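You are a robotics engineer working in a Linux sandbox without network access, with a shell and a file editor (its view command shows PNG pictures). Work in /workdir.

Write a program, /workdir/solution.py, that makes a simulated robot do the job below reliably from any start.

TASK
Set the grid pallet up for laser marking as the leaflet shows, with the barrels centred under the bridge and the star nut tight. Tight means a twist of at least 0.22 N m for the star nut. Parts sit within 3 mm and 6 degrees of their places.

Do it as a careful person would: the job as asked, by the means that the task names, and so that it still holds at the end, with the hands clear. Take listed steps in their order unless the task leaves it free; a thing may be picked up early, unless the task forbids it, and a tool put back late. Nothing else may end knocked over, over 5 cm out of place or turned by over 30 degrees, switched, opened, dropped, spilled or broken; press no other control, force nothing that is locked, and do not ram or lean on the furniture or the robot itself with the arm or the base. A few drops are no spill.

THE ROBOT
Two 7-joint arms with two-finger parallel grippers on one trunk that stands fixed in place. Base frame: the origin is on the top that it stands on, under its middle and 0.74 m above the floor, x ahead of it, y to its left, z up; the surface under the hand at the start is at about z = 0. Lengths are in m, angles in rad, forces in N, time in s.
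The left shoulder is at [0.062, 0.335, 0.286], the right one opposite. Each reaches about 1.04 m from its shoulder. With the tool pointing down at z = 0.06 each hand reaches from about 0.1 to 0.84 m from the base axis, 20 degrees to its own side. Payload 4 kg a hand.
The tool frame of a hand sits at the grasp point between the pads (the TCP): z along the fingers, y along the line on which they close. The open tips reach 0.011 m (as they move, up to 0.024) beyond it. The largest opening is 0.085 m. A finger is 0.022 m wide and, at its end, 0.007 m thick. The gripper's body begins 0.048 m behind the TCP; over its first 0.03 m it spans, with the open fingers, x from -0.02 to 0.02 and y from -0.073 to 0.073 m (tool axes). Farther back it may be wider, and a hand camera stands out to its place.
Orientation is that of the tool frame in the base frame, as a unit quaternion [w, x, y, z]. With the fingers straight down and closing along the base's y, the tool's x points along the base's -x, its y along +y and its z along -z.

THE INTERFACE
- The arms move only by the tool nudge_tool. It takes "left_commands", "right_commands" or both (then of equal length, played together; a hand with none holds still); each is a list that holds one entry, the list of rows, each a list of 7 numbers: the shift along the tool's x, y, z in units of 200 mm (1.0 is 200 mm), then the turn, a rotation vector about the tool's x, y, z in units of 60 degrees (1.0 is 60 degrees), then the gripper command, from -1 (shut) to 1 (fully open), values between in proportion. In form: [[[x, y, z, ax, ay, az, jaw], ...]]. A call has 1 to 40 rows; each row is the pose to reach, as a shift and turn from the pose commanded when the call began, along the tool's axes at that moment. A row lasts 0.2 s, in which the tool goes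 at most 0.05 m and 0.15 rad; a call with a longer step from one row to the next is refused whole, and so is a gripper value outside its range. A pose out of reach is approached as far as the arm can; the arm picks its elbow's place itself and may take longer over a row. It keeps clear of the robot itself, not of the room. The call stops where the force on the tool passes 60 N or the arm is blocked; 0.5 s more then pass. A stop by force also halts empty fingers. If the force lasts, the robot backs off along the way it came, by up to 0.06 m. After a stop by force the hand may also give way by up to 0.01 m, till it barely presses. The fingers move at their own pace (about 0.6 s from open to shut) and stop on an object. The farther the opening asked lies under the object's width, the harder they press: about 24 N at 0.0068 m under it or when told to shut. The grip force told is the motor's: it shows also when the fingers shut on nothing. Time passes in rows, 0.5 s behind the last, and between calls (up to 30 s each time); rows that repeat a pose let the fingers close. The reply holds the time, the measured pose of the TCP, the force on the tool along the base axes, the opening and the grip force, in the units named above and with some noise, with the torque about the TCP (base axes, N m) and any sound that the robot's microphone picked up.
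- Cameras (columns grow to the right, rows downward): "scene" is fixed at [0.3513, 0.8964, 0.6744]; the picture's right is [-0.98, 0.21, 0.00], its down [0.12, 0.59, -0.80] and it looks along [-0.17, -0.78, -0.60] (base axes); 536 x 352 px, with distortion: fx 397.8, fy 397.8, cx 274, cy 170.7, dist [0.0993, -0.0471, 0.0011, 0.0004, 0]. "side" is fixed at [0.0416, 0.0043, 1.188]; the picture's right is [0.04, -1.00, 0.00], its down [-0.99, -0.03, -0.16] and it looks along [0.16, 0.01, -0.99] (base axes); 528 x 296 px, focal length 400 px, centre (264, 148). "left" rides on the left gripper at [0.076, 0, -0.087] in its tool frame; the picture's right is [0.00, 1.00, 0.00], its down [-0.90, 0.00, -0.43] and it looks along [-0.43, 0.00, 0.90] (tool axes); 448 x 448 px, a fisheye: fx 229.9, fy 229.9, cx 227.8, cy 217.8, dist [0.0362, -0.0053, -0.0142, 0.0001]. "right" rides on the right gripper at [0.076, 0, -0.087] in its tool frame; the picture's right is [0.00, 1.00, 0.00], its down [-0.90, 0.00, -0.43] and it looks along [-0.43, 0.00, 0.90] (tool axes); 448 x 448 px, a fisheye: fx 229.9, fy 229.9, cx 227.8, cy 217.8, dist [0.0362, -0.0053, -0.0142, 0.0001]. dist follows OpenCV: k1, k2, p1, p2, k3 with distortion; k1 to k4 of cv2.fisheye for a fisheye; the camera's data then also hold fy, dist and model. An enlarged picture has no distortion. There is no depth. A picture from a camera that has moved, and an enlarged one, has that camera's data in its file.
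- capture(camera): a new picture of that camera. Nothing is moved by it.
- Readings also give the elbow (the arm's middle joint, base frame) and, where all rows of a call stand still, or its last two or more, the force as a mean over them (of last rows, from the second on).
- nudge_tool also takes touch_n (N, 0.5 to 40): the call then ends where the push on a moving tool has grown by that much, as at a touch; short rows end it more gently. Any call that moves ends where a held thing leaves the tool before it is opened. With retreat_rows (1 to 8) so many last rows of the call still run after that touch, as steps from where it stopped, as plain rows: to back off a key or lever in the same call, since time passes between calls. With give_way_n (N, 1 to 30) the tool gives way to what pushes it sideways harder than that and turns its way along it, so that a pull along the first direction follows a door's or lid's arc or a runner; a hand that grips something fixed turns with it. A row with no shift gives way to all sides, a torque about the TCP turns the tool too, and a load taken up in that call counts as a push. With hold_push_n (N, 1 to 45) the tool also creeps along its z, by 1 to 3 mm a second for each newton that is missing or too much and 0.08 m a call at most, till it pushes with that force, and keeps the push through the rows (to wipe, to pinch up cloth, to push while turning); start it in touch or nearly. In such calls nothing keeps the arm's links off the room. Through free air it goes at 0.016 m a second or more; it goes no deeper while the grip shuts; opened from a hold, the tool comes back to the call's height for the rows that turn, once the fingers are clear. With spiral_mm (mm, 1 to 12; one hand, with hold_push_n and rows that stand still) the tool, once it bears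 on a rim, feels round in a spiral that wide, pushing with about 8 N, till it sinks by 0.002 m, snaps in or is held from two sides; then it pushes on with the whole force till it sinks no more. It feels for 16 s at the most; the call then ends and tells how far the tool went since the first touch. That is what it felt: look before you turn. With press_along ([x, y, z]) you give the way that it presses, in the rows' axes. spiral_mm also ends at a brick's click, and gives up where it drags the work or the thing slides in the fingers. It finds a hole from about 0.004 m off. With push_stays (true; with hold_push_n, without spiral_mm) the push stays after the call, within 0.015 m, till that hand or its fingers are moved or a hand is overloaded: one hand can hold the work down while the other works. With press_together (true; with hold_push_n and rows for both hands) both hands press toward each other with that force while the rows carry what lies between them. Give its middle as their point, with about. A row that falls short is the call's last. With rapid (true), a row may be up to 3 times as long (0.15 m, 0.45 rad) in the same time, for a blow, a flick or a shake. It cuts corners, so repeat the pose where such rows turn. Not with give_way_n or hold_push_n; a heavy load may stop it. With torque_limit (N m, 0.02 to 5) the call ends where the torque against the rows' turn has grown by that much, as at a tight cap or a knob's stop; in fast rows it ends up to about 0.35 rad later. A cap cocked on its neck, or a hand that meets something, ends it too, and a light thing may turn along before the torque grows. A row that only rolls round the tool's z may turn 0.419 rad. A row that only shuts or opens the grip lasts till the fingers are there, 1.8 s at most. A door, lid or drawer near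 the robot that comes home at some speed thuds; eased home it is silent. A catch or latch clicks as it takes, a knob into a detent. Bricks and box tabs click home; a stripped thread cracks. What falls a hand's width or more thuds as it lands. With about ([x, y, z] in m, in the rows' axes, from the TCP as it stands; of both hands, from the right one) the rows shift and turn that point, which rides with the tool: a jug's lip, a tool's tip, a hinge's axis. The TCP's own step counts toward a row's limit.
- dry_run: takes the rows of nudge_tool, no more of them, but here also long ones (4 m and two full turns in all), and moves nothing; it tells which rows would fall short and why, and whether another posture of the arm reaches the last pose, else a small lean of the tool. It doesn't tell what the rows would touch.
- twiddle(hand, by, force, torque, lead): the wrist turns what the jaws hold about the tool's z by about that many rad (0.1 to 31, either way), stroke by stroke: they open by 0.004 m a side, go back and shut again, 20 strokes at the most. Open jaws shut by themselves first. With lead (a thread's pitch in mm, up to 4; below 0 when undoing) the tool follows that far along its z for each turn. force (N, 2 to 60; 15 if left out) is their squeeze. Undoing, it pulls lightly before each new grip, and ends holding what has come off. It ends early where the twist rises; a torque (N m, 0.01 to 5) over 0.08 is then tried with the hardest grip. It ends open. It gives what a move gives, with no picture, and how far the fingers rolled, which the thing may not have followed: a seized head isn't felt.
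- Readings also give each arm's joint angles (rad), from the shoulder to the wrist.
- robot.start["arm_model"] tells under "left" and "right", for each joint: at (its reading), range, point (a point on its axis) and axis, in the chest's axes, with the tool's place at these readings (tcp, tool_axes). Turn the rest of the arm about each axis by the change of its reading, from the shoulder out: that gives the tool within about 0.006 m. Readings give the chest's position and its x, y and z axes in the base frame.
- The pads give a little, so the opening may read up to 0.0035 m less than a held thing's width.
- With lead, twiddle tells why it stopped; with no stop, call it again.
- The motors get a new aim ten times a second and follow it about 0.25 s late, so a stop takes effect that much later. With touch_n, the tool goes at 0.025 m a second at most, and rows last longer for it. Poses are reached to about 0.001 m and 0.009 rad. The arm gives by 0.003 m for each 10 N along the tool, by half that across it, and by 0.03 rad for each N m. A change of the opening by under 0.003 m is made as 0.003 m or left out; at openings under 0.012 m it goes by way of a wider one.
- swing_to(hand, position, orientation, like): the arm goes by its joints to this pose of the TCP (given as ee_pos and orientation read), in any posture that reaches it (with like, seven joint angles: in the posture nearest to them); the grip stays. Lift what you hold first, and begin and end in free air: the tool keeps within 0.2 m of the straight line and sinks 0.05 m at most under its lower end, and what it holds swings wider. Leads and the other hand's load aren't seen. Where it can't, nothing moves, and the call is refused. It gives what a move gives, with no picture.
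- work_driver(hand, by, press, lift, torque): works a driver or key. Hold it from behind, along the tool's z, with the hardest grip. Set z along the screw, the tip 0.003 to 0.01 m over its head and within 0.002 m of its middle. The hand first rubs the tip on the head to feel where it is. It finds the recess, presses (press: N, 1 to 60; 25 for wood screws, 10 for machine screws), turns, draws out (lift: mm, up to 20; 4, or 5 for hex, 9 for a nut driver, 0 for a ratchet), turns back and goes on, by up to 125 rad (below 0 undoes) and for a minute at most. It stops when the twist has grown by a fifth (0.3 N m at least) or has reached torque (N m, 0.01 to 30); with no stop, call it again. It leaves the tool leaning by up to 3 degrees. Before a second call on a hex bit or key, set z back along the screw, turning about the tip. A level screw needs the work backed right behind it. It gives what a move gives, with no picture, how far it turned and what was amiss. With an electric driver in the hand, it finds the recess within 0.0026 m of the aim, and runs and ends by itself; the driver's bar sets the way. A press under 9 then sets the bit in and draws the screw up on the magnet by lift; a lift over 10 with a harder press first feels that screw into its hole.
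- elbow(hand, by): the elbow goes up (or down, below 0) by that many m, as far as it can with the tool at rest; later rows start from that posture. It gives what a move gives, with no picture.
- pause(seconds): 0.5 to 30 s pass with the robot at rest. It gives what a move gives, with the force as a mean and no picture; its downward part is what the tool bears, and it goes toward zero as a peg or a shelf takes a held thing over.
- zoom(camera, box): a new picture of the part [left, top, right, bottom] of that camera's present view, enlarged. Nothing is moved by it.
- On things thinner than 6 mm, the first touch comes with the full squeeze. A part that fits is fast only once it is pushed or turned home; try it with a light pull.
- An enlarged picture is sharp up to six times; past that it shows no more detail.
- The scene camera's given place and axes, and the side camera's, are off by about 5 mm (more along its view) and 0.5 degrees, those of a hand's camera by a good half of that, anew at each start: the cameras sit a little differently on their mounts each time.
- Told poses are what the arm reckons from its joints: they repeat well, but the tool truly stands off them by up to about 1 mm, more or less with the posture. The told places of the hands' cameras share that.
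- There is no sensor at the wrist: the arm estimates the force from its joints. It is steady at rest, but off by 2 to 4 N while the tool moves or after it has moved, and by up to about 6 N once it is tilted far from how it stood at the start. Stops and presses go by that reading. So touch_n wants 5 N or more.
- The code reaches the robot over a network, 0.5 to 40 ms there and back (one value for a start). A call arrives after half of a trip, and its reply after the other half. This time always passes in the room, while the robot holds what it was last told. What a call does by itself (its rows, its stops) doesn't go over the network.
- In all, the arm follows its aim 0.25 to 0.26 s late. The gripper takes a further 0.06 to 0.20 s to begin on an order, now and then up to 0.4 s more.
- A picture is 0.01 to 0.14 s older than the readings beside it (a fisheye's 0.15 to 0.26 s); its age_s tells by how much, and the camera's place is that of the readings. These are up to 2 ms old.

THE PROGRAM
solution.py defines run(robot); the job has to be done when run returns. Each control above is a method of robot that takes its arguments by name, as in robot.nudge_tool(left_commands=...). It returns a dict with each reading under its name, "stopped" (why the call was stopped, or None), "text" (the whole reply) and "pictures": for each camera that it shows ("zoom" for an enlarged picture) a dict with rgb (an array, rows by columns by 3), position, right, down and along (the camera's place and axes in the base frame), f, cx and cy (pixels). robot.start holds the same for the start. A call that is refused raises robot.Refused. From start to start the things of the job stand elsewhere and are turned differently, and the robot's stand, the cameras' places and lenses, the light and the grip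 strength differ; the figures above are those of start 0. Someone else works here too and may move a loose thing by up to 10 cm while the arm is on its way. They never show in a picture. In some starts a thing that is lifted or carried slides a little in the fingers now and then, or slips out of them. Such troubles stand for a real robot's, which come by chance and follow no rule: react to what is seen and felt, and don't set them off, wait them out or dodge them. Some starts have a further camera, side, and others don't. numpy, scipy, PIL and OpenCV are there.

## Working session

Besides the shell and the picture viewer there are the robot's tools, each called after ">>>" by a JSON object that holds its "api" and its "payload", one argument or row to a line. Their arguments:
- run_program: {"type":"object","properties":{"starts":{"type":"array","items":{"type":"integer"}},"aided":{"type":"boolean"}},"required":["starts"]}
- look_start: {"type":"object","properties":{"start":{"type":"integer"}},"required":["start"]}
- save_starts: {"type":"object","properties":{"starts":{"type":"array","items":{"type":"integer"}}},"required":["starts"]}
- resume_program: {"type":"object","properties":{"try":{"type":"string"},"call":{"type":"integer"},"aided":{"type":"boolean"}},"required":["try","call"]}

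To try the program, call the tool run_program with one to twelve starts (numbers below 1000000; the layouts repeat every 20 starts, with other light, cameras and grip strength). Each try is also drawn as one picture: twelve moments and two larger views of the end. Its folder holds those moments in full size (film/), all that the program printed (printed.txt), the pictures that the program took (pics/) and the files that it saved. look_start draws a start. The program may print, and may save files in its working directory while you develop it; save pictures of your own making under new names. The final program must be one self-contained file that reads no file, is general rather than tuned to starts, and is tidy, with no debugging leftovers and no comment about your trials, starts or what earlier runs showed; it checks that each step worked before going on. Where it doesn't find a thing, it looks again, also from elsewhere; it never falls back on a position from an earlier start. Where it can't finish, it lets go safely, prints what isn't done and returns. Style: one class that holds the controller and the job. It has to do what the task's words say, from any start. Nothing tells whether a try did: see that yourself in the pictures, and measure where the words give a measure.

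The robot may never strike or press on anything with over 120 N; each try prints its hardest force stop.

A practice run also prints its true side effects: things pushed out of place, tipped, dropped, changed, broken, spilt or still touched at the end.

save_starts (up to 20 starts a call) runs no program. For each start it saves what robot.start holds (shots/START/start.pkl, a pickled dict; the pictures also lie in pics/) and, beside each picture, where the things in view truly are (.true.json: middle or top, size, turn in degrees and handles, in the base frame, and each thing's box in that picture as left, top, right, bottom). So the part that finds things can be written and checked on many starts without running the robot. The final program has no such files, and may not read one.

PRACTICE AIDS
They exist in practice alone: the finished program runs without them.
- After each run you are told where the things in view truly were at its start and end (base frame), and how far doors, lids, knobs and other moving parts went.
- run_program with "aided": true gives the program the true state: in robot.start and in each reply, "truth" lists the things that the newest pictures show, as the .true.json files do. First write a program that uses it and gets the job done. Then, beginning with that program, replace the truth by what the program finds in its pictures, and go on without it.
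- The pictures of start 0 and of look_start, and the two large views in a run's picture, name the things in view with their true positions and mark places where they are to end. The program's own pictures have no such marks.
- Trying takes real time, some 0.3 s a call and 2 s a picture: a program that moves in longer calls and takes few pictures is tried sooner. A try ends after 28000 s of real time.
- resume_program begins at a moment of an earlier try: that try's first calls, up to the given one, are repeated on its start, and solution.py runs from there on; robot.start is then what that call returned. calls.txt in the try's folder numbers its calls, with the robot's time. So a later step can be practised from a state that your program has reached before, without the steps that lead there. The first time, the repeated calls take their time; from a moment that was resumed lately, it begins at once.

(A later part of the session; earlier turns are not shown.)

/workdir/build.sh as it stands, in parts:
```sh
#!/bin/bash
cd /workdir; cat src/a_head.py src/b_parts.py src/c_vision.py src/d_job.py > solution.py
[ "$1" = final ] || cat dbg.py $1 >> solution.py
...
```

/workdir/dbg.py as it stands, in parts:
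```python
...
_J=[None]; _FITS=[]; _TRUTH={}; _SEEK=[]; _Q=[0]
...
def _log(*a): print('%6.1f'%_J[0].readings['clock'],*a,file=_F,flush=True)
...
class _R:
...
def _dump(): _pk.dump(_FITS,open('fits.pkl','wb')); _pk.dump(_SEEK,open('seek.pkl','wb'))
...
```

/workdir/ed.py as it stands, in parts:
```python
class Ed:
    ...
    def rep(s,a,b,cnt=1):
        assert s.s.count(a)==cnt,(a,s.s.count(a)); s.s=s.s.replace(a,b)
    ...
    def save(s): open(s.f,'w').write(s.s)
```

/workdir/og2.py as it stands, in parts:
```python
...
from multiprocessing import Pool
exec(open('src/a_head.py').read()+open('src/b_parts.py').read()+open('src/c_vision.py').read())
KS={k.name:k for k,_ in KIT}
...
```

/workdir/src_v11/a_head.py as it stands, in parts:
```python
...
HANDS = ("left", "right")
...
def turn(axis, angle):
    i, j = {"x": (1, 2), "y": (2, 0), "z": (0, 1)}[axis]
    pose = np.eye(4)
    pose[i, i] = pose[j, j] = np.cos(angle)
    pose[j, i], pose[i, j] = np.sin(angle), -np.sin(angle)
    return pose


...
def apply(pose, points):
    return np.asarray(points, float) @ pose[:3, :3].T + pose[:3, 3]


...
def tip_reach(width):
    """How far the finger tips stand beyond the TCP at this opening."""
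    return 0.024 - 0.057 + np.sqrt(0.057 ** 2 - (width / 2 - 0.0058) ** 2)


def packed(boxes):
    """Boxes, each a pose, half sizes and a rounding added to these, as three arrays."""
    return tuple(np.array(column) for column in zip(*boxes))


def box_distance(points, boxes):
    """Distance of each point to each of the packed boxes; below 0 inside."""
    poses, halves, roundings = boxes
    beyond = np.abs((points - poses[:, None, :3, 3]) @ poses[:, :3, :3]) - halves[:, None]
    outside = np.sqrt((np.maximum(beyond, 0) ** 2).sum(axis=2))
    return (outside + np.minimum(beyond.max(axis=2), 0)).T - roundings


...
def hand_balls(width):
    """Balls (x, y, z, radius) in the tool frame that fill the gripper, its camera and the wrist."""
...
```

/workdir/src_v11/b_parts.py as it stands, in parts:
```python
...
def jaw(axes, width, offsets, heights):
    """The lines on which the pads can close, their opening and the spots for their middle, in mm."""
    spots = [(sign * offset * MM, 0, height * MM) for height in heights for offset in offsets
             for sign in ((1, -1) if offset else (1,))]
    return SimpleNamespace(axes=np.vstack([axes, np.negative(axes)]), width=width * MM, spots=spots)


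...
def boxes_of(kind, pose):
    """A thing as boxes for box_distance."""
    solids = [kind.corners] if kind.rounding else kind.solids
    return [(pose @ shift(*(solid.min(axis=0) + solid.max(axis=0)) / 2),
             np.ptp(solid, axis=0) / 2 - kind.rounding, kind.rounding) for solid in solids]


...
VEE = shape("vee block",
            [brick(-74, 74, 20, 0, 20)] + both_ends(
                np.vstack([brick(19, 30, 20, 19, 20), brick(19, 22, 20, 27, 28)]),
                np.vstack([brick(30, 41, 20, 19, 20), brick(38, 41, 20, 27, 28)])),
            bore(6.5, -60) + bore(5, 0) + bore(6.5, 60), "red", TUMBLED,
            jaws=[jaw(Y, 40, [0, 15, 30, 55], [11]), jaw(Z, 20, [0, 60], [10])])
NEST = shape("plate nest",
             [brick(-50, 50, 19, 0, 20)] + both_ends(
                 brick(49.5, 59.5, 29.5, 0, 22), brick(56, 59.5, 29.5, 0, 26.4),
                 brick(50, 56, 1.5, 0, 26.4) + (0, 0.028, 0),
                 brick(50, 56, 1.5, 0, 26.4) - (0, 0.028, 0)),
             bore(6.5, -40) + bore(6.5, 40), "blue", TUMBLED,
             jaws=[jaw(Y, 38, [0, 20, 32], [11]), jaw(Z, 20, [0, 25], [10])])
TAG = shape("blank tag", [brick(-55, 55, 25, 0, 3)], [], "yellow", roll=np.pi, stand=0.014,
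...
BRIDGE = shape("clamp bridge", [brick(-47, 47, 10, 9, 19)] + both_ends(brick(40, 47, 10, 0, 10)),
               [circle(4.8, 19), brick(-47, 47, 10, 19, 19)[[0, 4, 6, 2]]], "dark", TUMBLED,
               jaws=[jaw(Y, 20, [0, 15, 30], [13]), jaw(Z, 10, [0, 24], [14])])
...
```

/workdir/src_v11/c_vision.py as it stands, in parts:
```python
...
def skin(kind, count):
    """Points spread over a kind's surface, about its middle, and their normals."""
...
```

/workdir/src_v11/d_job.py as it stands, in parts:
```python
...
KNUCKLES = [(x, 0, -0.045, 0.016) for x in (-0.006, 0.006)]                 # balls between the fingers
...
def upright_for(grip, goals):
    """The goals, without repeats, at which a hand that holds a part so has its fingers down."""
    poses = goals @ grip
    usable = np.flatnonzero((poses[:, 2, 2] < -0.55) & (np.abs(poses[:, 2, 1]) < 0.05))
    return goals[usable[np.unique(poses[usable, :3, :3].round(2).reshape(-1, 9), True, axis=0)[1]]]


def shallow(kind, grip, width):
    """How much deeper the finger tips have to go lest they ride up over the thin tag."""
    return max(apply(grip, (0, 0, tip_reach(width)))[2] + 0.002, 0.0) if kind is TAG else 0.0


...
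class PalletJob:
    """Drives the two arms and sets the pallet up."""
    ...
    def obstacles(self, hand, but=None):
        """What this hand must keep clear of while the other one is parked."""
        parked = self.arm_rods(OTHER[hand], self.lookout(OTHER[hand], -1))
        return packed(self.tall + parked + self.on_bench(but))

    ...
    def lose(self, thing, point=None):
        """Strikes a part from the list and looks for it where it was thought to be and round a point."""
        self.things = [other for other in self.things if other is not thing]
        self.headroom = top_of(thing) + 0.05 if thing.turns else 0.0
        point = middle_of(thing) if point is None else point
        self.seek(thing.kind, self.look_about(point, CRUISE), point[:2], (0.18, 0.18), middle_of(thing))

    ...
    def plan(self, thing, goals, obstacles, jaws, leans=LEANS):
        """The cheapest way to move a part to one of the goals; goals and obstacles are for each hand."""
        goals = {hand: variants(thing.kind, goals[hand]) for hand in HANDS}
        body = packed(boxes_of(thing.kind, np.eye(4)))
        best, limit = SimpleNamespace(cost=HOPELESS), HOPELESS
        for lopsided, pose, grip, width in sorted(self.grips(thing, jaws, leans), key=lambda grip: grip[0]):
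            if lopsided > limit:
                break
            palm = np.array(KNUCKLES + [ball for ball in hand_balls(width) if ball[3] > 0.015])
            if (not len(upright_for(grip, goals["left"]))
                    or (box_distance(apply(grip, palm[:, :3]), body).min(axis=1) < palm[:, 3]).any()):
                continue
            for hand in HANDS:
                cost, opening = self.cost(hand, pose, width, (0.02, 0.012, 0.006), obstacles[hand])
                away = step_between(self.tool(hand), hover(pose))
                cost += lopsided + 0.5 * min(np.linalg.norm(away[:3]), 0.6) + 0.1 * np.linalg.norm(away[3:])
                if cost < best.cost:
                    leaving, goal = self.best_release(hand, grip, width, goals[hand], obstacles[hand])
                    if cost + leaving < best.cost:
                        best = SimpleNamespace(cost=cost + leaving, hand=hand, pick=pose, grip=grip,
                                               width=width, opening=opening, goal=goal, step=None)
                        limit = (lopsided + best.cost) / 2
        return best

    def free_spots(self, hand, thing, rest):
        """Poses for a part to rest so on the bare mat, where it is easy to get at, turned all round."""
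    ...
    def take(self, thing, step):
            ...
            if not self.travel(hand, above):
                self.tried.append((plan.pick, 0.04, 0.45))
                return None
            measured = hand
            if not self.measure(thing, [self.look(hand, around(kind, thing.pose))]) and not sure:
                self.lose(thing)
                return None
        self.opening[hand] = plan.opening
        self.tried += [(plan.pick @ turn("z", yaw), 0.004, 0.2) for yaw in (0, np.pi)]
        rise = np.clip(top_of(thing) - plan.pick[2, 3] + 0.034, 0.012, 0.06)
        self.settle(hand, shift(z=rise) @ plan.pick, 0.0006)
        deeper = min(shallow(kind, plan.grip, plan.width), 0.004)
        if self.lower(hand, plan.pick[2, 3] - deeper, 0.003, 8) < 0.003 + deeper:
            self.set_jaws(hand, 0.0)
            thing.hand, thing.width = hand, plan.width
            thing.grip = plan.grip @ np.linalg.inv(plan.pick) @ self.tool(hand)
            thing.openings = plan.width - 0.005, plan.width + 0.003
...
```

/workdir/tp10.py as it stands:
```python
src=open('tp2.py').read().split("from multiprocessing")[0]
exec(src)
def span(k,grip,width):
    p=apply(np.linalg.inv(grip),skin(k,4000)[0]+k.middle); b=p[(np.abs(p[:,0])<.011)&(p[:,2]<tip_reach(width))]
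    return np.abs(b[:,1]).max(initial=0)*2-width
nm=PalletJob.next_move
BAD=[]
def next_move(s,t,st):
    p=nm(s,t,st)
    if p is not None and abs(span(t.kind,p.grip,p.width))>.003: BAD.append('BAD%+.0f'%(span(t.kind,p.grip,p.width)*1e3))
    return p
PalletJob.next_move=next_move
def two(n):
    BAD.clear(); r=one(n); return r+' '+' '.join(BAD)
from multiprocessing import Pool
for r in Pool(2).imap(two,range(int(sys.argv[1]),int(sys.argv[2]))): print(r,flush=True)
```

```bash
cd /workdir && python3 - <<'E'
from ed import Ed
e=Ed('src/d_job.py')
e.rep('''        body = packed(boxes_of(thing.kind, np.eye(4)))
        best, limit''','''        body, surface = packed(boxes_of(thing.kind, np.eye(4))), skin(thing.kind, 3000)[0]
        best, limit''')
e.rep('''            palm = np.array(KNUCKLES + [ball for ball in hand_balls(width) if ball[3] > 0.015])
            if (not len(upright_for(grip, goals["left"]))
                    or (box_distance(apply(grip, palm[:, :3]), body).min(axis=1) < palm[:, 3]).any()):
                continue
''','''            if not (len(upright_for(grip, goals["left"]))
                    and clasps(grip, width, body, surface + thing.kind.middle)):
                continue
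''')
e.rep('''def shallow(kind''','''def clasps(grip, width, body, surface):
    """Whether the fingers can shut this far on a part, given as boxes and as points, the palm clear of it."""
    palm = np.array(KNUCKLES + [ball for ball in hand_balls(width) if ball[3] > 0.015])
    x, y, z = apply(np.linalg.inv(grip), surface).T
    return ((box_distance(apply(grip, palm[:, :3]), body).min(axis=1) > palm[:, 3]).all()
            and (np.abs(y[(np.abs(x) < 0.013) & (z < tip_reach(width))]) < width / 2 + 0.0015).all())


def shallow(kind''')
e.rep('(plan.pick @ turn("z", yaw), 0.004, 0.2)','(plan.pick @ turn("z", yaw), 0.004 * step.tries, 0.2)')
e.save()
e=Ed('src/b_parts.py')
e.rep('jaws=[jaw(Y, 40, [0, 15, 30, 55], [11]), jaw(Z, 20, [0, 60], [10])])','jaws=[jaw(Y, 40, [0, 15, 30, 55], [11]), jaw(Z, 20, [0, 60], [10]), jaw(Z, 28, [20], [14])])')
e.save()
E
awk 'length>110' src/*.py; sed -i 's/imap(two,range(int(sys.argv\[1\]),int(sys.argv\[2\])))/imap(two,eval(sys.argv[1]))/' tp10.py; time python3 tp10.py "[n for n in range(132) if 4<=n%21<=9 or n%21 in(12,13,14)]" > o2.txt; for n in $(awk '{print $1}' o2.txt); do a=$(grep -E "^ *$n " o1.txt | sed 's/([0-9]*s)//g'); b=$(grep -E "^ *$n " o2.txt| sed 's/([0-9]*s)//g'); [ "$a" = "$b" ] || { echo "$a"; echo "$b"; }; done
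```

```text
  5  block rest 2 [  30 -193] Dl:3.6 l-0.60>0.97 Dl:6.6 l0.60>-0.97 l:1.0 BAD+16
  5  block rest 2 [  30 -193] Dl:4.9 l-0.60>0.97 Dl:6.6 l0.60>-0.97 l:1.0 
  8 e nest rest 2 [-88 214] Dr:3.6 l-0.60>0.97 Dr:1.2 Dr:5.7 l-0.79>0.78 r:0.7 BAD+21
  8 e nest rest 2 [-88 214] Dr:3.6 l-0.60>0.97 Dr:3.4 l-0.60>-0.60 Dl:6.4 l-0.79>0.78 l:1.3 l0.12>0.12 
  9 e nest rest 3 [-198  145] Dr:3.4 l-0.60>0.97 Dr:1.2 Dr:5.8 l-0.79>0.78 r:0.7 BAD+21
  9 e nest rest 3 [-198  145] Dr:3.4 l-0.60>0.97 Dl:2.8 l0.60>0.60 Dr:6.0 l0.60>-0.97 r:0.7 
 13 bridge rest 2 [ 94 156] Dr:4.9 l-0.60>0.97 Dr:5.4 l0.60>-0.97 r:0.7 BAD+18
 13 bridge rest 2 [ 94 156] Dr:5.3 l0.70>-0.87 Dr:4.2 l0.70>-0.87 r:0.6 
 26  block rest 2 [-118   50] Dr:4.6 l0.60>-0.97 Dr:1.6 Dr:6.7 l0.60>-0.97 r:1.1 BAD+16
 26  block rest 2 [-118   50] Dr:6.1 l-0.60>0.97 Dr:6.7 l0.60>-0.97 r:1.1 
 29 e nest rest 2 [-182    2] Dl:3.8 l-0.60>0.97 Dl:7.7 l0.70>-0.87 l:1.3 BAD+21
 29 e nest rest 2 [-182    2] Dl:3.8 l-0.60>0.97 Dl:3.3 l0.70>0.70 Dr:5.8 l0.60>-0.97 r:0.7 
 30 e nest rest 3 [60 48] Dr:4.6 l-0.70>0.87 Dr:1.1 Dr:6.6 l0.60>-0.97 r:0.6 BAD+21
 30 e nest rest 3 [60 48] Dr:4.6 l-0.70>0.87 Dr:2.8 l-0.60>-0.60 Dl:6.4 l-0.79>0.78 l:1.3 l0.12>0.12 
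 47  block rest 2 [ 52 111] Dr:3.8 l-0.60>0.97 Dr:6.7 l0.60>-0.97 r:1.1 BAD+16
 47  block rest 2 [ 52 111] Dr:5.1 l-0.60>0.97 Dr:6.7 l0.60>-0.97 r:1.1 
 50 e nest rest 2 [-177   24] Dr:3.5 l-0.60>0.97 Dr:1.1 Dr:6.6 l0.60>-0.97 r:0.6 BAD+21
 50 e nest rest 2 [-177   24] Dr:3.5 l-0.60>0.97 Dr:3.2 l0.60>0.60 Dl:6.4 l-0.79>0.78 l:1.3 l0.12>0.12 
 51 e nest rest 3 [-124  125] Dr:5.0 l0.60>-0.97 Dl:1.0 Dl:6.4 l0.60>-0.97 l:0.8 BAD+21
 51 e nest rest 3 [-124  125] Dr:5.0 l0.60>-0.97 Dl:2.9 l0.60>0.60 Dr:6.5 l0.60>-0.97 l:0.8 
 68  block rest 2 [ 12 209] Dr:3.7 l-0.60>0.97 Dr:6.7 l0.60>-0.97 r:1.0 BAD+16
 68  block rest 2 [ 12 209] Dr:5.0 l-0.60>0.97 Dr:6.7 l0.60>-0.97 r:1.0 
 70 e nest rest 1 [-70  98] Dr:1.2 Dr:5.7 l-0.79>0.78 r:0.7 BAD+21
 70 e nest rest 1 [-70  98] Dl:2.7 l0.60>0.60 Dr:6.0 l0.70>-0.87 r:0.6 
 72 e nest rest 3 [  84 -217] Dr:3.2 l-0.60>0.97 Dr:7.3 l-0.70>0.87 r:0.7 BAD+21
 72 e nest rest 3 [  84 -217] Dr:3.2 l-0.60>0.97 Dr:9.4 l-0.70>0.87 r:0.7 
 89  block rest 2 [-193   17] Dr:3.8 l-0.60>0.97 Dr:6.7 l0.60>-0.97 r:1.1 BAD+16
 89  block rest 2 [-193   17] Dr:5.1 l-0.60>0.97 Dr:6.7 l0.60>-0.97 r:1.1 
 92 e nest rest 2 [-185 -153] Dl:4.1 l-0.60>0.97 Dl:1.2 Dl:5.7 l-0.79>0.78 l:0.7 BAD+21
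 92 e nest rest 2 [-185 -153] Dl:4.1 l-0.60>0.97 Dl:4.8 l0.70>0.70 Dr:5.9 l0.60>-0.97 r:0.8 
 93 e nest rest 3 [-188  210] Dr:4.2 l-0.60>0.97 Dr:1.2 Dr:5.8 l-0.79>0.78 r:0.8 BAD+21
 93 e nest rest 3 [-188  210] Dr:4.2 l-0.60>0.97 Dl:2.9 l0.60>0.60 Dr:6.1 l0.70>-0.87 r:0.7 
110  block rest 2 [ -29 -114] Dr:3.6 l-0.60>0.97 Dr:6.6 l0.60>-0.97 r:1.0 BAD+16
110  block rest 2 [ -29 -114] Dr:4.9 l-0.60>0.97 Dr:6.6 l0.60>-0.97 r:1.0 
114 e nest rest 3 [-162 -149] Dl:3.1 l-0.60>0.97 Dl:1.2 Dl:5.7 l-0.79>0.78 l:0.7 BAD+21
114 e nest rest 3 [-162 -149] Dl:3.1 l-0.60>0.97 Dr:5.4 l0.97>0.97 Dl:5.7 l-0.79>0.78 l:0.7 
131  block rest 2 [19 44] Dl:3.8 l-0.60>0.97 Dl:6.8 l0.60>-0.97 l:1.0 BAD+16
131  block rest 2 [19 44] Dl:4.8 l-0.60>0.97 Dl:6.8 l0.60>-0.97 l:1.0 
real	2m1.883s
user	3m53.821s
sys	0m0.747s
```

```bash
cd /workdir && python3 - <<'E'
from ed import Ed
e=Ed('src/b_parts.py')
e.rep('jaws=[jaw(Y, 38, [0, 20, 32], [11]), jaw(Z, 20, [0, 25], [10])])','jaws=[jaw(Y, 38, [0, 20, 32], [11]), jaw(Z, 20, [0, 25], [10]), jaw(Y, 59, [54], [11])])')
e.save()
E
awk 'length>110' src/*.py; time python3 tp10.py "[n for n in range(132) if 7<=n%21<=9]" 
cat > x_tumble.py <<'E'

def run(robot):
    j=PalletJob(_R(robot)); _J[0]=j
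    rng=np.random.default_rng(int(robot.start['pictures']['left']['rgb'].sum()))
    done=set(); w0=PalletJob.work_on; n0=PalletJob.next_move
    def work_on(s,step):
        k=step.kind
        if step.tries>9: raise RuntimeError("harness gave up")
        if k in (VEE,NEST,BRIDGE) and id(step) not in done and [t for t in s.things if t.kind is k]:
            done.add(id(step)); final=int(rng.choice([2,2,3])); step.tries=1
            for r in (1,final):
                thing=[t for t in s.things if t.kind is k]
                if not thing: break
                thing=thing[0]
                def nm(s,t,st):
                    p=s.plan(t,{h:s.free_spots(h,t,k.rests[r]) for h in HANDS},{h:s.obstacles(h,but=t) for h in HANDS},k.jaws); _log('  harness plan %.1f'%p.cost); return p if p.cost<20 else None
                PalletJob.next_move=nm
                try: w0(s,step)
                finally: PalletJob.next_move=n0
            thing=[t for t in s.things if t.kind is k]
            _log('INJECT',k.name,'rest',final,[t.turns for t in thing])
            if thing: s.lose(thing[0])
            step.tries=1
            return
        return w0(s,step)
    PalletJob.work_on=work_on
    try: j.run()
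    except Exception:
        import traceback; traceback.print_exc(file=_sys.stdout)
    _dump()
E
./build.sh x_tumble.py
```

```text
  7 e nest rest 1 [-123  -87] Dl:5.9 l-0.79>0.78 l:0.7 
  8 e nest rest 2 [-88 214] Dr:3.6 l-0.60>0.97 Dr:3.4 l-0.60>-0.60(8s) Dl:6.4 l-0.79>0.78 l:1.3 l0.12>0.12 
  9 e nest rest 3 [-198  145] Dr:3.4 l-0.60>0.97 Dl:2.8 l0.60>0.60(7s) Dr:6.0 l0.60>-0.97 r:0.7 
 28 e nest rest 1 [ 89 169] Dr:6.5 l-0.70>0.87 r:0.7 
 29 e nest rest 2 [-182    2] Dl:3.8 l-0.60>0.97 Dl:9.9 l0.60>-0.97(8s) l:1.3 
 30 e nest rest 3 [60 48] Dr:4.6 l-0.70>0.87 Dr:2.8 l-0.60>-0.60(8s) Dl:6.4 l-0.79>0.78 l:1.3 l0.12>0.12 
 49 e nest rest 1 [12 68] Dl:6.8 l-0.70>0.87 l:1.3 
 50 e nest rest 2 [-177   24] Dr:3.5 l-0.60>0.97 Dr:3.2 l0.60>0.60(8s) Dl:6.4 l-0.79>0.78 l:1.3 l0.12>0.12 
 51 e nest rest 3 [-124  125] Dr:5.0 l0.60>-0.97 Dl:2.9 l0.60>0.60(8s) Dr:6.5 l0.60>-0.97 l:0.8 
 70 e nest rest 1 [-70  98] Dl:2.7 l0.60>0.60(7s) Dr:6.0 l0.70>-0.87 r:0.6 
 71 e nest rest 2 [-186  135] Dl:4.0 l-0.60>0.97 Dl:6.4 l0.60>-0.97 l:0.8 
 72 e nest rest 3 [  84 -217] Dr:3.2 l-0.60>0.97 Dr:9.4 l-0.70>0.87(7s) r:0.7 
 91 e nest rest 1 [-103  180] Dr:6.1 l-0.79>0.78 l:1.0 
 92 e nest rest 2 [-185 -153] Dl:4.1 l-0.60>0.97 Dl:3.6(8s) Dl:5.7 l-0.79>0.78 l:0.7 
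 93 e nest rest 3 [-188  210] Dr:4.2 l-0.60>0.97 Dl:2.9 l0.60>0.60(7s) Dr:6.1 l0.70>-0.87 r:0.7 
112 e nest rest 1 [-160  151] Dr:6.0 l0.60>-0.97 r:0.8 
113 e nest rest 2 [-176 -153] Dl:3.8 l-0.60>0.97 Dr:6.2 l0.70>-0.87 r:0.6 
114 e nest rest 3 [-162 -149] Dl:3.1 l-0.60>0.97 Dl:3.6(8s) Dl:5.7 l-0.79>0.78 l:0.7 
1678 solution.py
real	1m2.015s
user	1m52.914s
sys	0m0.347s
```

>>> {"api": "run_program", "payload": {
  "starts": [189,190,191,192],
  "aided": true
}}

```text
start 189: the program ran to its end; ended at 1685 s after 799 calls; force stops 0; side effects: none; picture: runs/047_start189/film.png
truly, at the start (base frame, m): locating pin middle [0.14, 0.352, 0.015], turned -58.0 degrees; locating pin middle [0.224, 0.116, 0.015], turned 49.0 degrees; locating pin middle [0.219, 0.231, 0.015], turned -36.0 degrees; locating pin middle [0.101, 0.197, 0.015], turned -116.0 degrees; sensor barrel middle [0.29, -0.347, 0.018], turned -90.0 degrees; sensor barrel middle [0.29, -0.399, 0.018], turned -90.0 degrees; plate nest middle [0.354, 0.217, 0.013], turned -71.0 degrees; vee block middle [0.391, 0.396, 0.014], turned -145.0 degrees; blank tag middle [0.29, -0.253, 0.016], turned -90.0 degrees; clamp bridge middle [0.349, -0.149, 0.011], turned -2.0 degrees; star nut middle [0.151, -0.138, 0.013], turned -136.0 degrees; leaflet middle [0.569, 0.066, 0.133], turned -92.0 degrees
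truly, at the end (base frame, m): locating pin middle [0.31, 0.06, 0.023], turned 21.0 degrees; locating pin middle [0.39, 0.02, 0.023], turned 150.0 degrees; locating pin middle [0.39, -0.1, 0.023], turned -25.0 degrees; locating pin middle [0.31, -0.02, 0.023], turned -105.0 degrees; sensor barrel middle [0.39, -0.01, 0.052], turned 90.0 degrees; sensor barrel middle [0.39, -0.07, 0.052], turned 90.0 degrees; plate nest middle [0.31, 0.02, 0.033], turned 90.0 degrees; vee block middle [0.391, -0.04, 0.034], turned 90.0 degrees; blank tag middle [0.31, 0.02, 0.044], turned -90.0 degrees; clamp bridge middle [0.39, -0.041, 0.061], turned 90.0 degrees; star nut middle [0.39, -0.04, 0.083], turned 166.0 degrees

start 190: the program ran to its end; ended at 1691 s after 885 calls; force stops 0; side effects: none; picture: runs/047_start190/film.png
truly, at the start (base frame, m): locating pin middle [0.464, 0.339, 0.015], turned 174.0 degrees; locating pin middle [0.507, 0.491, 0.015], turned -166.0 degrees; locating pin middle [0.455, 0.292, 0.015], turned -143.0 degrees; locating pin middle [0.546, 0.37, 0.015], turned 121.0 degrees; sensor barrel middle [0.29, -0.247, 0.018], turned -90.0 degrees; sensor barrel middle [0.29, -0.299, 0.018], turned -90.0 degrees; plate nest middle [0.309, 0.33, 0.013], turned -104.0 degrees; vee block middle [0.339, 0.553, 0.014], turned 73.0 degrees; blank tag middle [0.293, -0.162, 0.016], turned -87.0 degrees; clamp bridge middle [0.15, -0.074, 0.01], turned -35.0 degrees; star nut middle [0.162, -0.282, 0.013], turned -32.0 degrees; leaflet middle [0.61, 0.037, 0.133], turned -86.0 degrees
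truly, at the end (base frame, m): locating pin middle [0.39, 0.0, 0.023], turned -168.0 degrees; locating pin middle [0.31, 0.16, 0.023], turned -178.0 degrees; locating pin middle [0.39, 0.12, 0.023], turned 138.0 degrees; locating pin middle [0.31, 0.08, 0.023], turned -79.0 degrees; sensor barrel middle [0.39, 0.089, 0.052], turned -90.0 degrees; sensor barrel middle [0.39, 0.029, 0.052], turned 90.0 degrees; plate nest middle [0.31, 0.12, 0.033], turned -90.0 degrees; vee block middle [0.39, 0.059, 0.034], turned 90.0 degrees; blank tag middle [0.311, 0.12, 0.044], turned -90.0 degrees; clamp bridge middle [0.39, 0.059, 0.061], turned -90.0 degrees; star nut middle [0.39, 0.06, 0.083], turned 170.0 degrees

start 191: the program ran to its end; ended at 911 s after 474 calls; force stops 0; side effects: none; picture: runs/047_start191/film.png
truly, at the start (base frame, m): locating pin middle [0.314, -0.009, 0.015], turned -31.0 degrees; locating pin middle [0.474, -0.129, 0.015], turned -158.0 degrees; locating pin middle [0.413, -0.026, 0.015], turned 75.0 degrees; locating pin middle [0.09, -0.085, 0.015], turned -83.0 degrees; sensor barrel middle [0.29, -0.547, 0.018], turned -90.0 degrees; sensor barrel middle [0.29, -0.599, 0.018], turned -90.0 degrees; plate nest middle [0.108, 0.19, 0.013], turned -96.0 degrees; vee block middle [0.5, 0.147, 0.014], turned -4.0 degrees; blank tag middle [0.29, -0.453, 0.016], turned -90.0 degrees; clamp bridge middle [0.417, -0.67, 0.01], turned 171.0 degrees; star nut middle [0.427, -0.474, 0.013], turned -89.0 degrees; leaflet middle [0.599, -0.195, 0.133], turned -89.0 degrees
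truly, at the end (base frame, m): locating pin middle [0.39, -0.3, 0.023], turned 71.0 degrees; locating pin middle [0.31, -0.14, 0.023], turned -56.0 degrees; locating pin middle [0.39, -0.18, 0.023], turned -4.0 degrees; locating pin middle [0.31, -0.22, 0.023], turned -117.0 degrees; sensor barrel middle [0.29, -0.547, 0.018], turned -90.0 degrees; sensor barrel middle [0.29, -0.599, 0.018], turned -90.0 degrees; plate nest middle [0.108, 0.19, 0.013], turned -96.0 degrees; vee block middle [0.42, 0.121, 0.074], turned 112.0 degrees; blank tag middle [0.29, -0.453, 0.016], turned -90.0 degrees; clamp bridge middle [0.417, -0.67, 0.01], turned 171.0 degrees; star nut middle [0.427, -0.474, 0.013], turned -89.0 degrees
Not done: harness gave up. Still to be set up: vee block, plate nest, blank tag, sensor barrel, sensor barrel, clamp bridge, star nut.

start 192: the program ran to its end; ended at 1581 s after 771 calls; force stops 0; side effects: none; picture: runs/047_start192/film.png
truly, at the start (base frame, m): locating pin middle [0.368, 0.249, 0.015], turned 99.0 degrees; locating pin middle [0.422, 0.042, 0.015], turned -127.0 degrees; locating pin middle [0.19, 0.293, 0.015], turned 22.0 degrees; locating pin middle [0.452, 0.18, 0.015], turned 106.0 degrees; sensor barrel middle [0.29, -0.447, 0.018], turned -90.0 degrees; sensor barrel middle [0.29, -0.499, 0.018], turned -90.0 degrees; plate nest middle [0.1, 0.12, 0.013], turned -27.0 degrees; vee block middle [0.406, 0.087, 0.014], turned -179.0 degrees; blank tag middle [0.29, -0.353, 0.016], turned -90.0 degrees; clamp bridge middle [0.382, -0.301, 0.01], turned 68.0 degrees; star nut middle [0.18, -0.385, 0.013], turned 5.0 degrees; leaflet middle [0.613, -0.121, 0.133], turned -92.0 degrees
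truly, at the end (base frame, m): locating pin middle [0.39, -0.08, 0.023], turned -161.0 degrees; locating pin middle [0.39, -0.2, 0.023], turned -161.0 degrees; locating pin middle [0.31, -0.04, 0.023], turned 123.0 degrees; locating pin middle [0.31, -0.12, 0.023], turned -17.0 degrees; sensor barrel middle [0.391, -0.109, 0.052], turned -90.0 degrees; sensor barrel middle [0.39, -0.169, 0.052], turned -90.0 degrees; plate nest middle [0.31, -0.08, 0.033], turned -90.0 degrees; vee block middle [0.389, -0.139, 0.034], turned -90.0 degrees; blank tag middle [0.31, -0.08, 0.044], turned -90.0 degrees; clamp bridge middle [0.39, -0.14, 0.061], turned 90.0 degrees; star nut middle [0.39, -0.14, 0.083], turned 170.0 degrees
```

```bash
cd /workdir && python3 sm.py 047 | cut -c1-1300; grep -nE "INJECT|DRAG|NOPLAN|plan |locate|LOST|SLIP|ASIDE|jaws|sought" runs/047_start191/log.txt | sed -n '/harness plan/,$p' | head -70 | cut -c1-200
```

```text
047_start189 put 11 elb 0.33 t 1685.0 INJECT:blo@301 LOST:blo@301 loc.48 DET@330 UNWIND:Tru@439 DET@463 LOST:nes@602 loc.75 DRAG:nes@630 LOST:nes@630 loc.74 INJECT:nes@669 LOST:nes@669 loc.73 INJECT:bri@967 LOST:bri@967 loc.79 DET@995 LOST:bri@1052 loc.79 DET@1096 STOP@1224 TRAVEL:False@1226 SLIP:bri@1226 LOST:bri@1241 loc.85 DET@1311 
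047_start190 put 11 elb 0.25 t 1690.8 STOP@165 SLIP:pin@174 STOP@219 TRAVEL:False@223 SLIP:pin@223 LOST:pin@224 loc.53 DET@254 INJECT:blo@419 LOST:blo@419 loc.48 DET@448 LOST:blo@469 loc.30 loc.16 loc.47 DET@591 STOP@673 TRAVEL:False@675 SLIP:blo@675 LOST:blo@677 loc.56 PUSH@747 LOST:nes@806 loc.76 DRAG:nes@834 LOST:nes@834 loc.75 INJECT:nes@874 LOST:nes@874 loc.75 INJECT:bri@1152 LOST:bri@1152 loc.80 DET@1181 LOST:bri@1238 loc.81 DET@1266 
047_start191 put 4 elb 0.38 t 911.1 STOP@296 TRAVEL:False@300 SLIP:blo@300 LOST:blo@301 loc.47 INJECT:blo@331 LOST:blo@331 loc.46 DET@370 STOP@408 TRAVEL:False@412 SLIP:blo@412 LOST:blo@412 loc.55 DET@454 LOST:blo@524 loc.09 loc.14 loc.20 loc.15 loc.22 Not done: harness gave up. Still to be set up: vee block, plate nest, blank tag, sensor barrel, sensor barrel, clamp bridge, star nut.
047_start192 put 11 elb 0.43 t 1581.1 INJECT:blo@324 LOST:blo@324 loc.56 DET@354 LOST:nes@511 loc.77 DRAG:nes@538 LOST:nes@538 loc.77 INJECT:nes@579 LOST:nes@579 loc.77 INJECT:bri@888 LOST:bri@888 loc.80 DET@928 LOST:bri@989 loc.77 DET@1017 LOST:bri@1075 loc.76 DET@1103 UNWIND:Tru@1226 DET@1229 
121: 243.2   harness plan 3.2
126: 257.9   harness plan 2.8
130: 263.9    jaws 0.0 -> 40.0 N 35.7
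140: 276.7    jaws 52.0 -> 51.6 N 0.1
143: 280.1   harness plan 5.2
147: 286.9   harness plan 5.0
151: 294.4    jaws 0.0 -> 28.0 N 35.6
157: 300.8 SLIP vee block tool [205.2  94.7 117.3]
158: 301.9 LOST vee block at [420. 123.  20.]
169: 331.4    locate#56  block at [223.2 188.7  20. ] share 0.47 [219.9 188.3  19.9] yaw 80.1 tilt 100.4| true [222. 187.  20.] yaw -100.0 tilt 90
182: 331.4    sought bl[219 188  19]T2t ne[112 189  13] ta[ 290 -454   15] nu[ 42
183: 331.4 INJECT vee block rest 2 [2]
184: 331.4 LOST vee block at [219.9 188.3  19.9]
194: 370.7    locate#69  block at [221.9 186.3  20. ] share 0.46 [219.8 188.3  20. ] yaw 80.0 tilt 100.1| true [222. 187.  20.] yaw -100.0 tilt 90
207: 370.7    sought bl[219 188  20]T2t ne[112 189  13] ta[ 290 -454   15] nu[ 42
209: 370.7   plan vee block DETOUR [394. 263.] cost 7.1 left lean 0.60>-0.97 w 28 open 48 grip [-29.9  19.5  14. ] q7 0.2 -2.8 cpu 0.4
214: 399.5   plan vee block DETOUR [394. 263.] cost 6.6 left lean 0.60>-0.97 w 28 open 48 grip [-29.9  19.5  14. ] q7 0.2 -2.8 cpu 0.2
218: 405.8    jaws 0.0 -> 28.0 N 35.6
224: 412.1 SLIP vee block tool [313.8 -31.4 140.7]
225: 412.8 LOST vee block at [380. 263.  74.]
235: 454.3    locate#86  block at [297.8 -27.4  14. ] share 0.55 [301.7 -29.   20. ] yaw -4.0 tilt 9.0| true [299. -28.  14.] yaw -3.0 tilt 180
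248: 454.3    sought bl[298 -28  14]T2 ne[112 189  13] ta[ 290 -454   15] nu[ 428
250: 454.3   plan vee block DETOUR [425.4 110.1] cost 4.0 right lean 0.60>-0.97 w 40 open 60 grip [ 9.1 -0.  -7.5] q7 0.4 -2.5 cpu 1.1
254: 472.0   plan vee block DETOUR [425.4 110.1] cost 3.8 right lean 0.60>-0.97 w 40 open 60 grip [ 9.2 -0.  -7.5] q7 0.4 -2.5 cpu 1.0
258: 480.1    jaws 0.0 -> 40.0 N 35.9
268: 495.8    jaws 52.0 -> 51.6 N 0.1
283: 524.0 LOST vee block at [420. 123.  74.]
291: 551.2    locate#115  block at [420. 123.  74.] share 0.09 [420.8 116.2 118.8] yaw 105.5 tilt 72.5| true [420. 121.  74.] yaw 112.0 tilt 90
292: 551.2    sought ne[112 189  13] ta[ 290 -454   15] nu[ 428 -472   12] ba[ 29
302: 595.9    sought ne[112 189  13] ta[ 290 -454   15] nu[ 428 -472   12] ba[ 29
316: 639.6    sought ne[112 189  13] ta[ 290 -454   15] nu[ 428 -472   12] ba[ 29
330: 698.5    locate#116  block at [386. 103.  20.] share 0.14 [415.3 121.1 143.1] yaw 26.7 tilt 76.7| true [420. 121.  74.] yaw 112.0 tilt 90
338: 720.5    locate#121  block at [432. 135.  20.] share 0.20 [420.9 118.4 125.9] yaw 104.7 tilt 76.0| true [420. 121.  74.] yaw 112.0 tilt 90
343: 720.5    sought ne[112 189  13] ta[ 290 -454   15] nu[ 428 -472   12] ba[ 29
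357: 765.9    sought ne[112 189  13] ta[ 290 -454   15] nu[ 428 -472   12] ba[ 29
371: 809.9    sought ne[112 189  13] ta[ 290 -454   15] nu[ 428 -472   12] ba[ 29
385: 869.2    locate#126  block at [388. 103.  20.] share 0.15 [414.9 122.9 148.3] yaw 44.4 tilt 77.3| true [420. 121.  74.] yaw 112.0 tilt 90
393: 892.8    locate#131  block at [434. 135.  20.] share 0.22 [420.2 118.1 126.1] yaw 112.8 tilt 76.1| true [420. 121.  74.] yaw 112.0 tilt 90
398: 892.8    sought ne[112 189  13] ta[ 290 -454   15] nu[ 428 -472   12] ba[ 29
```

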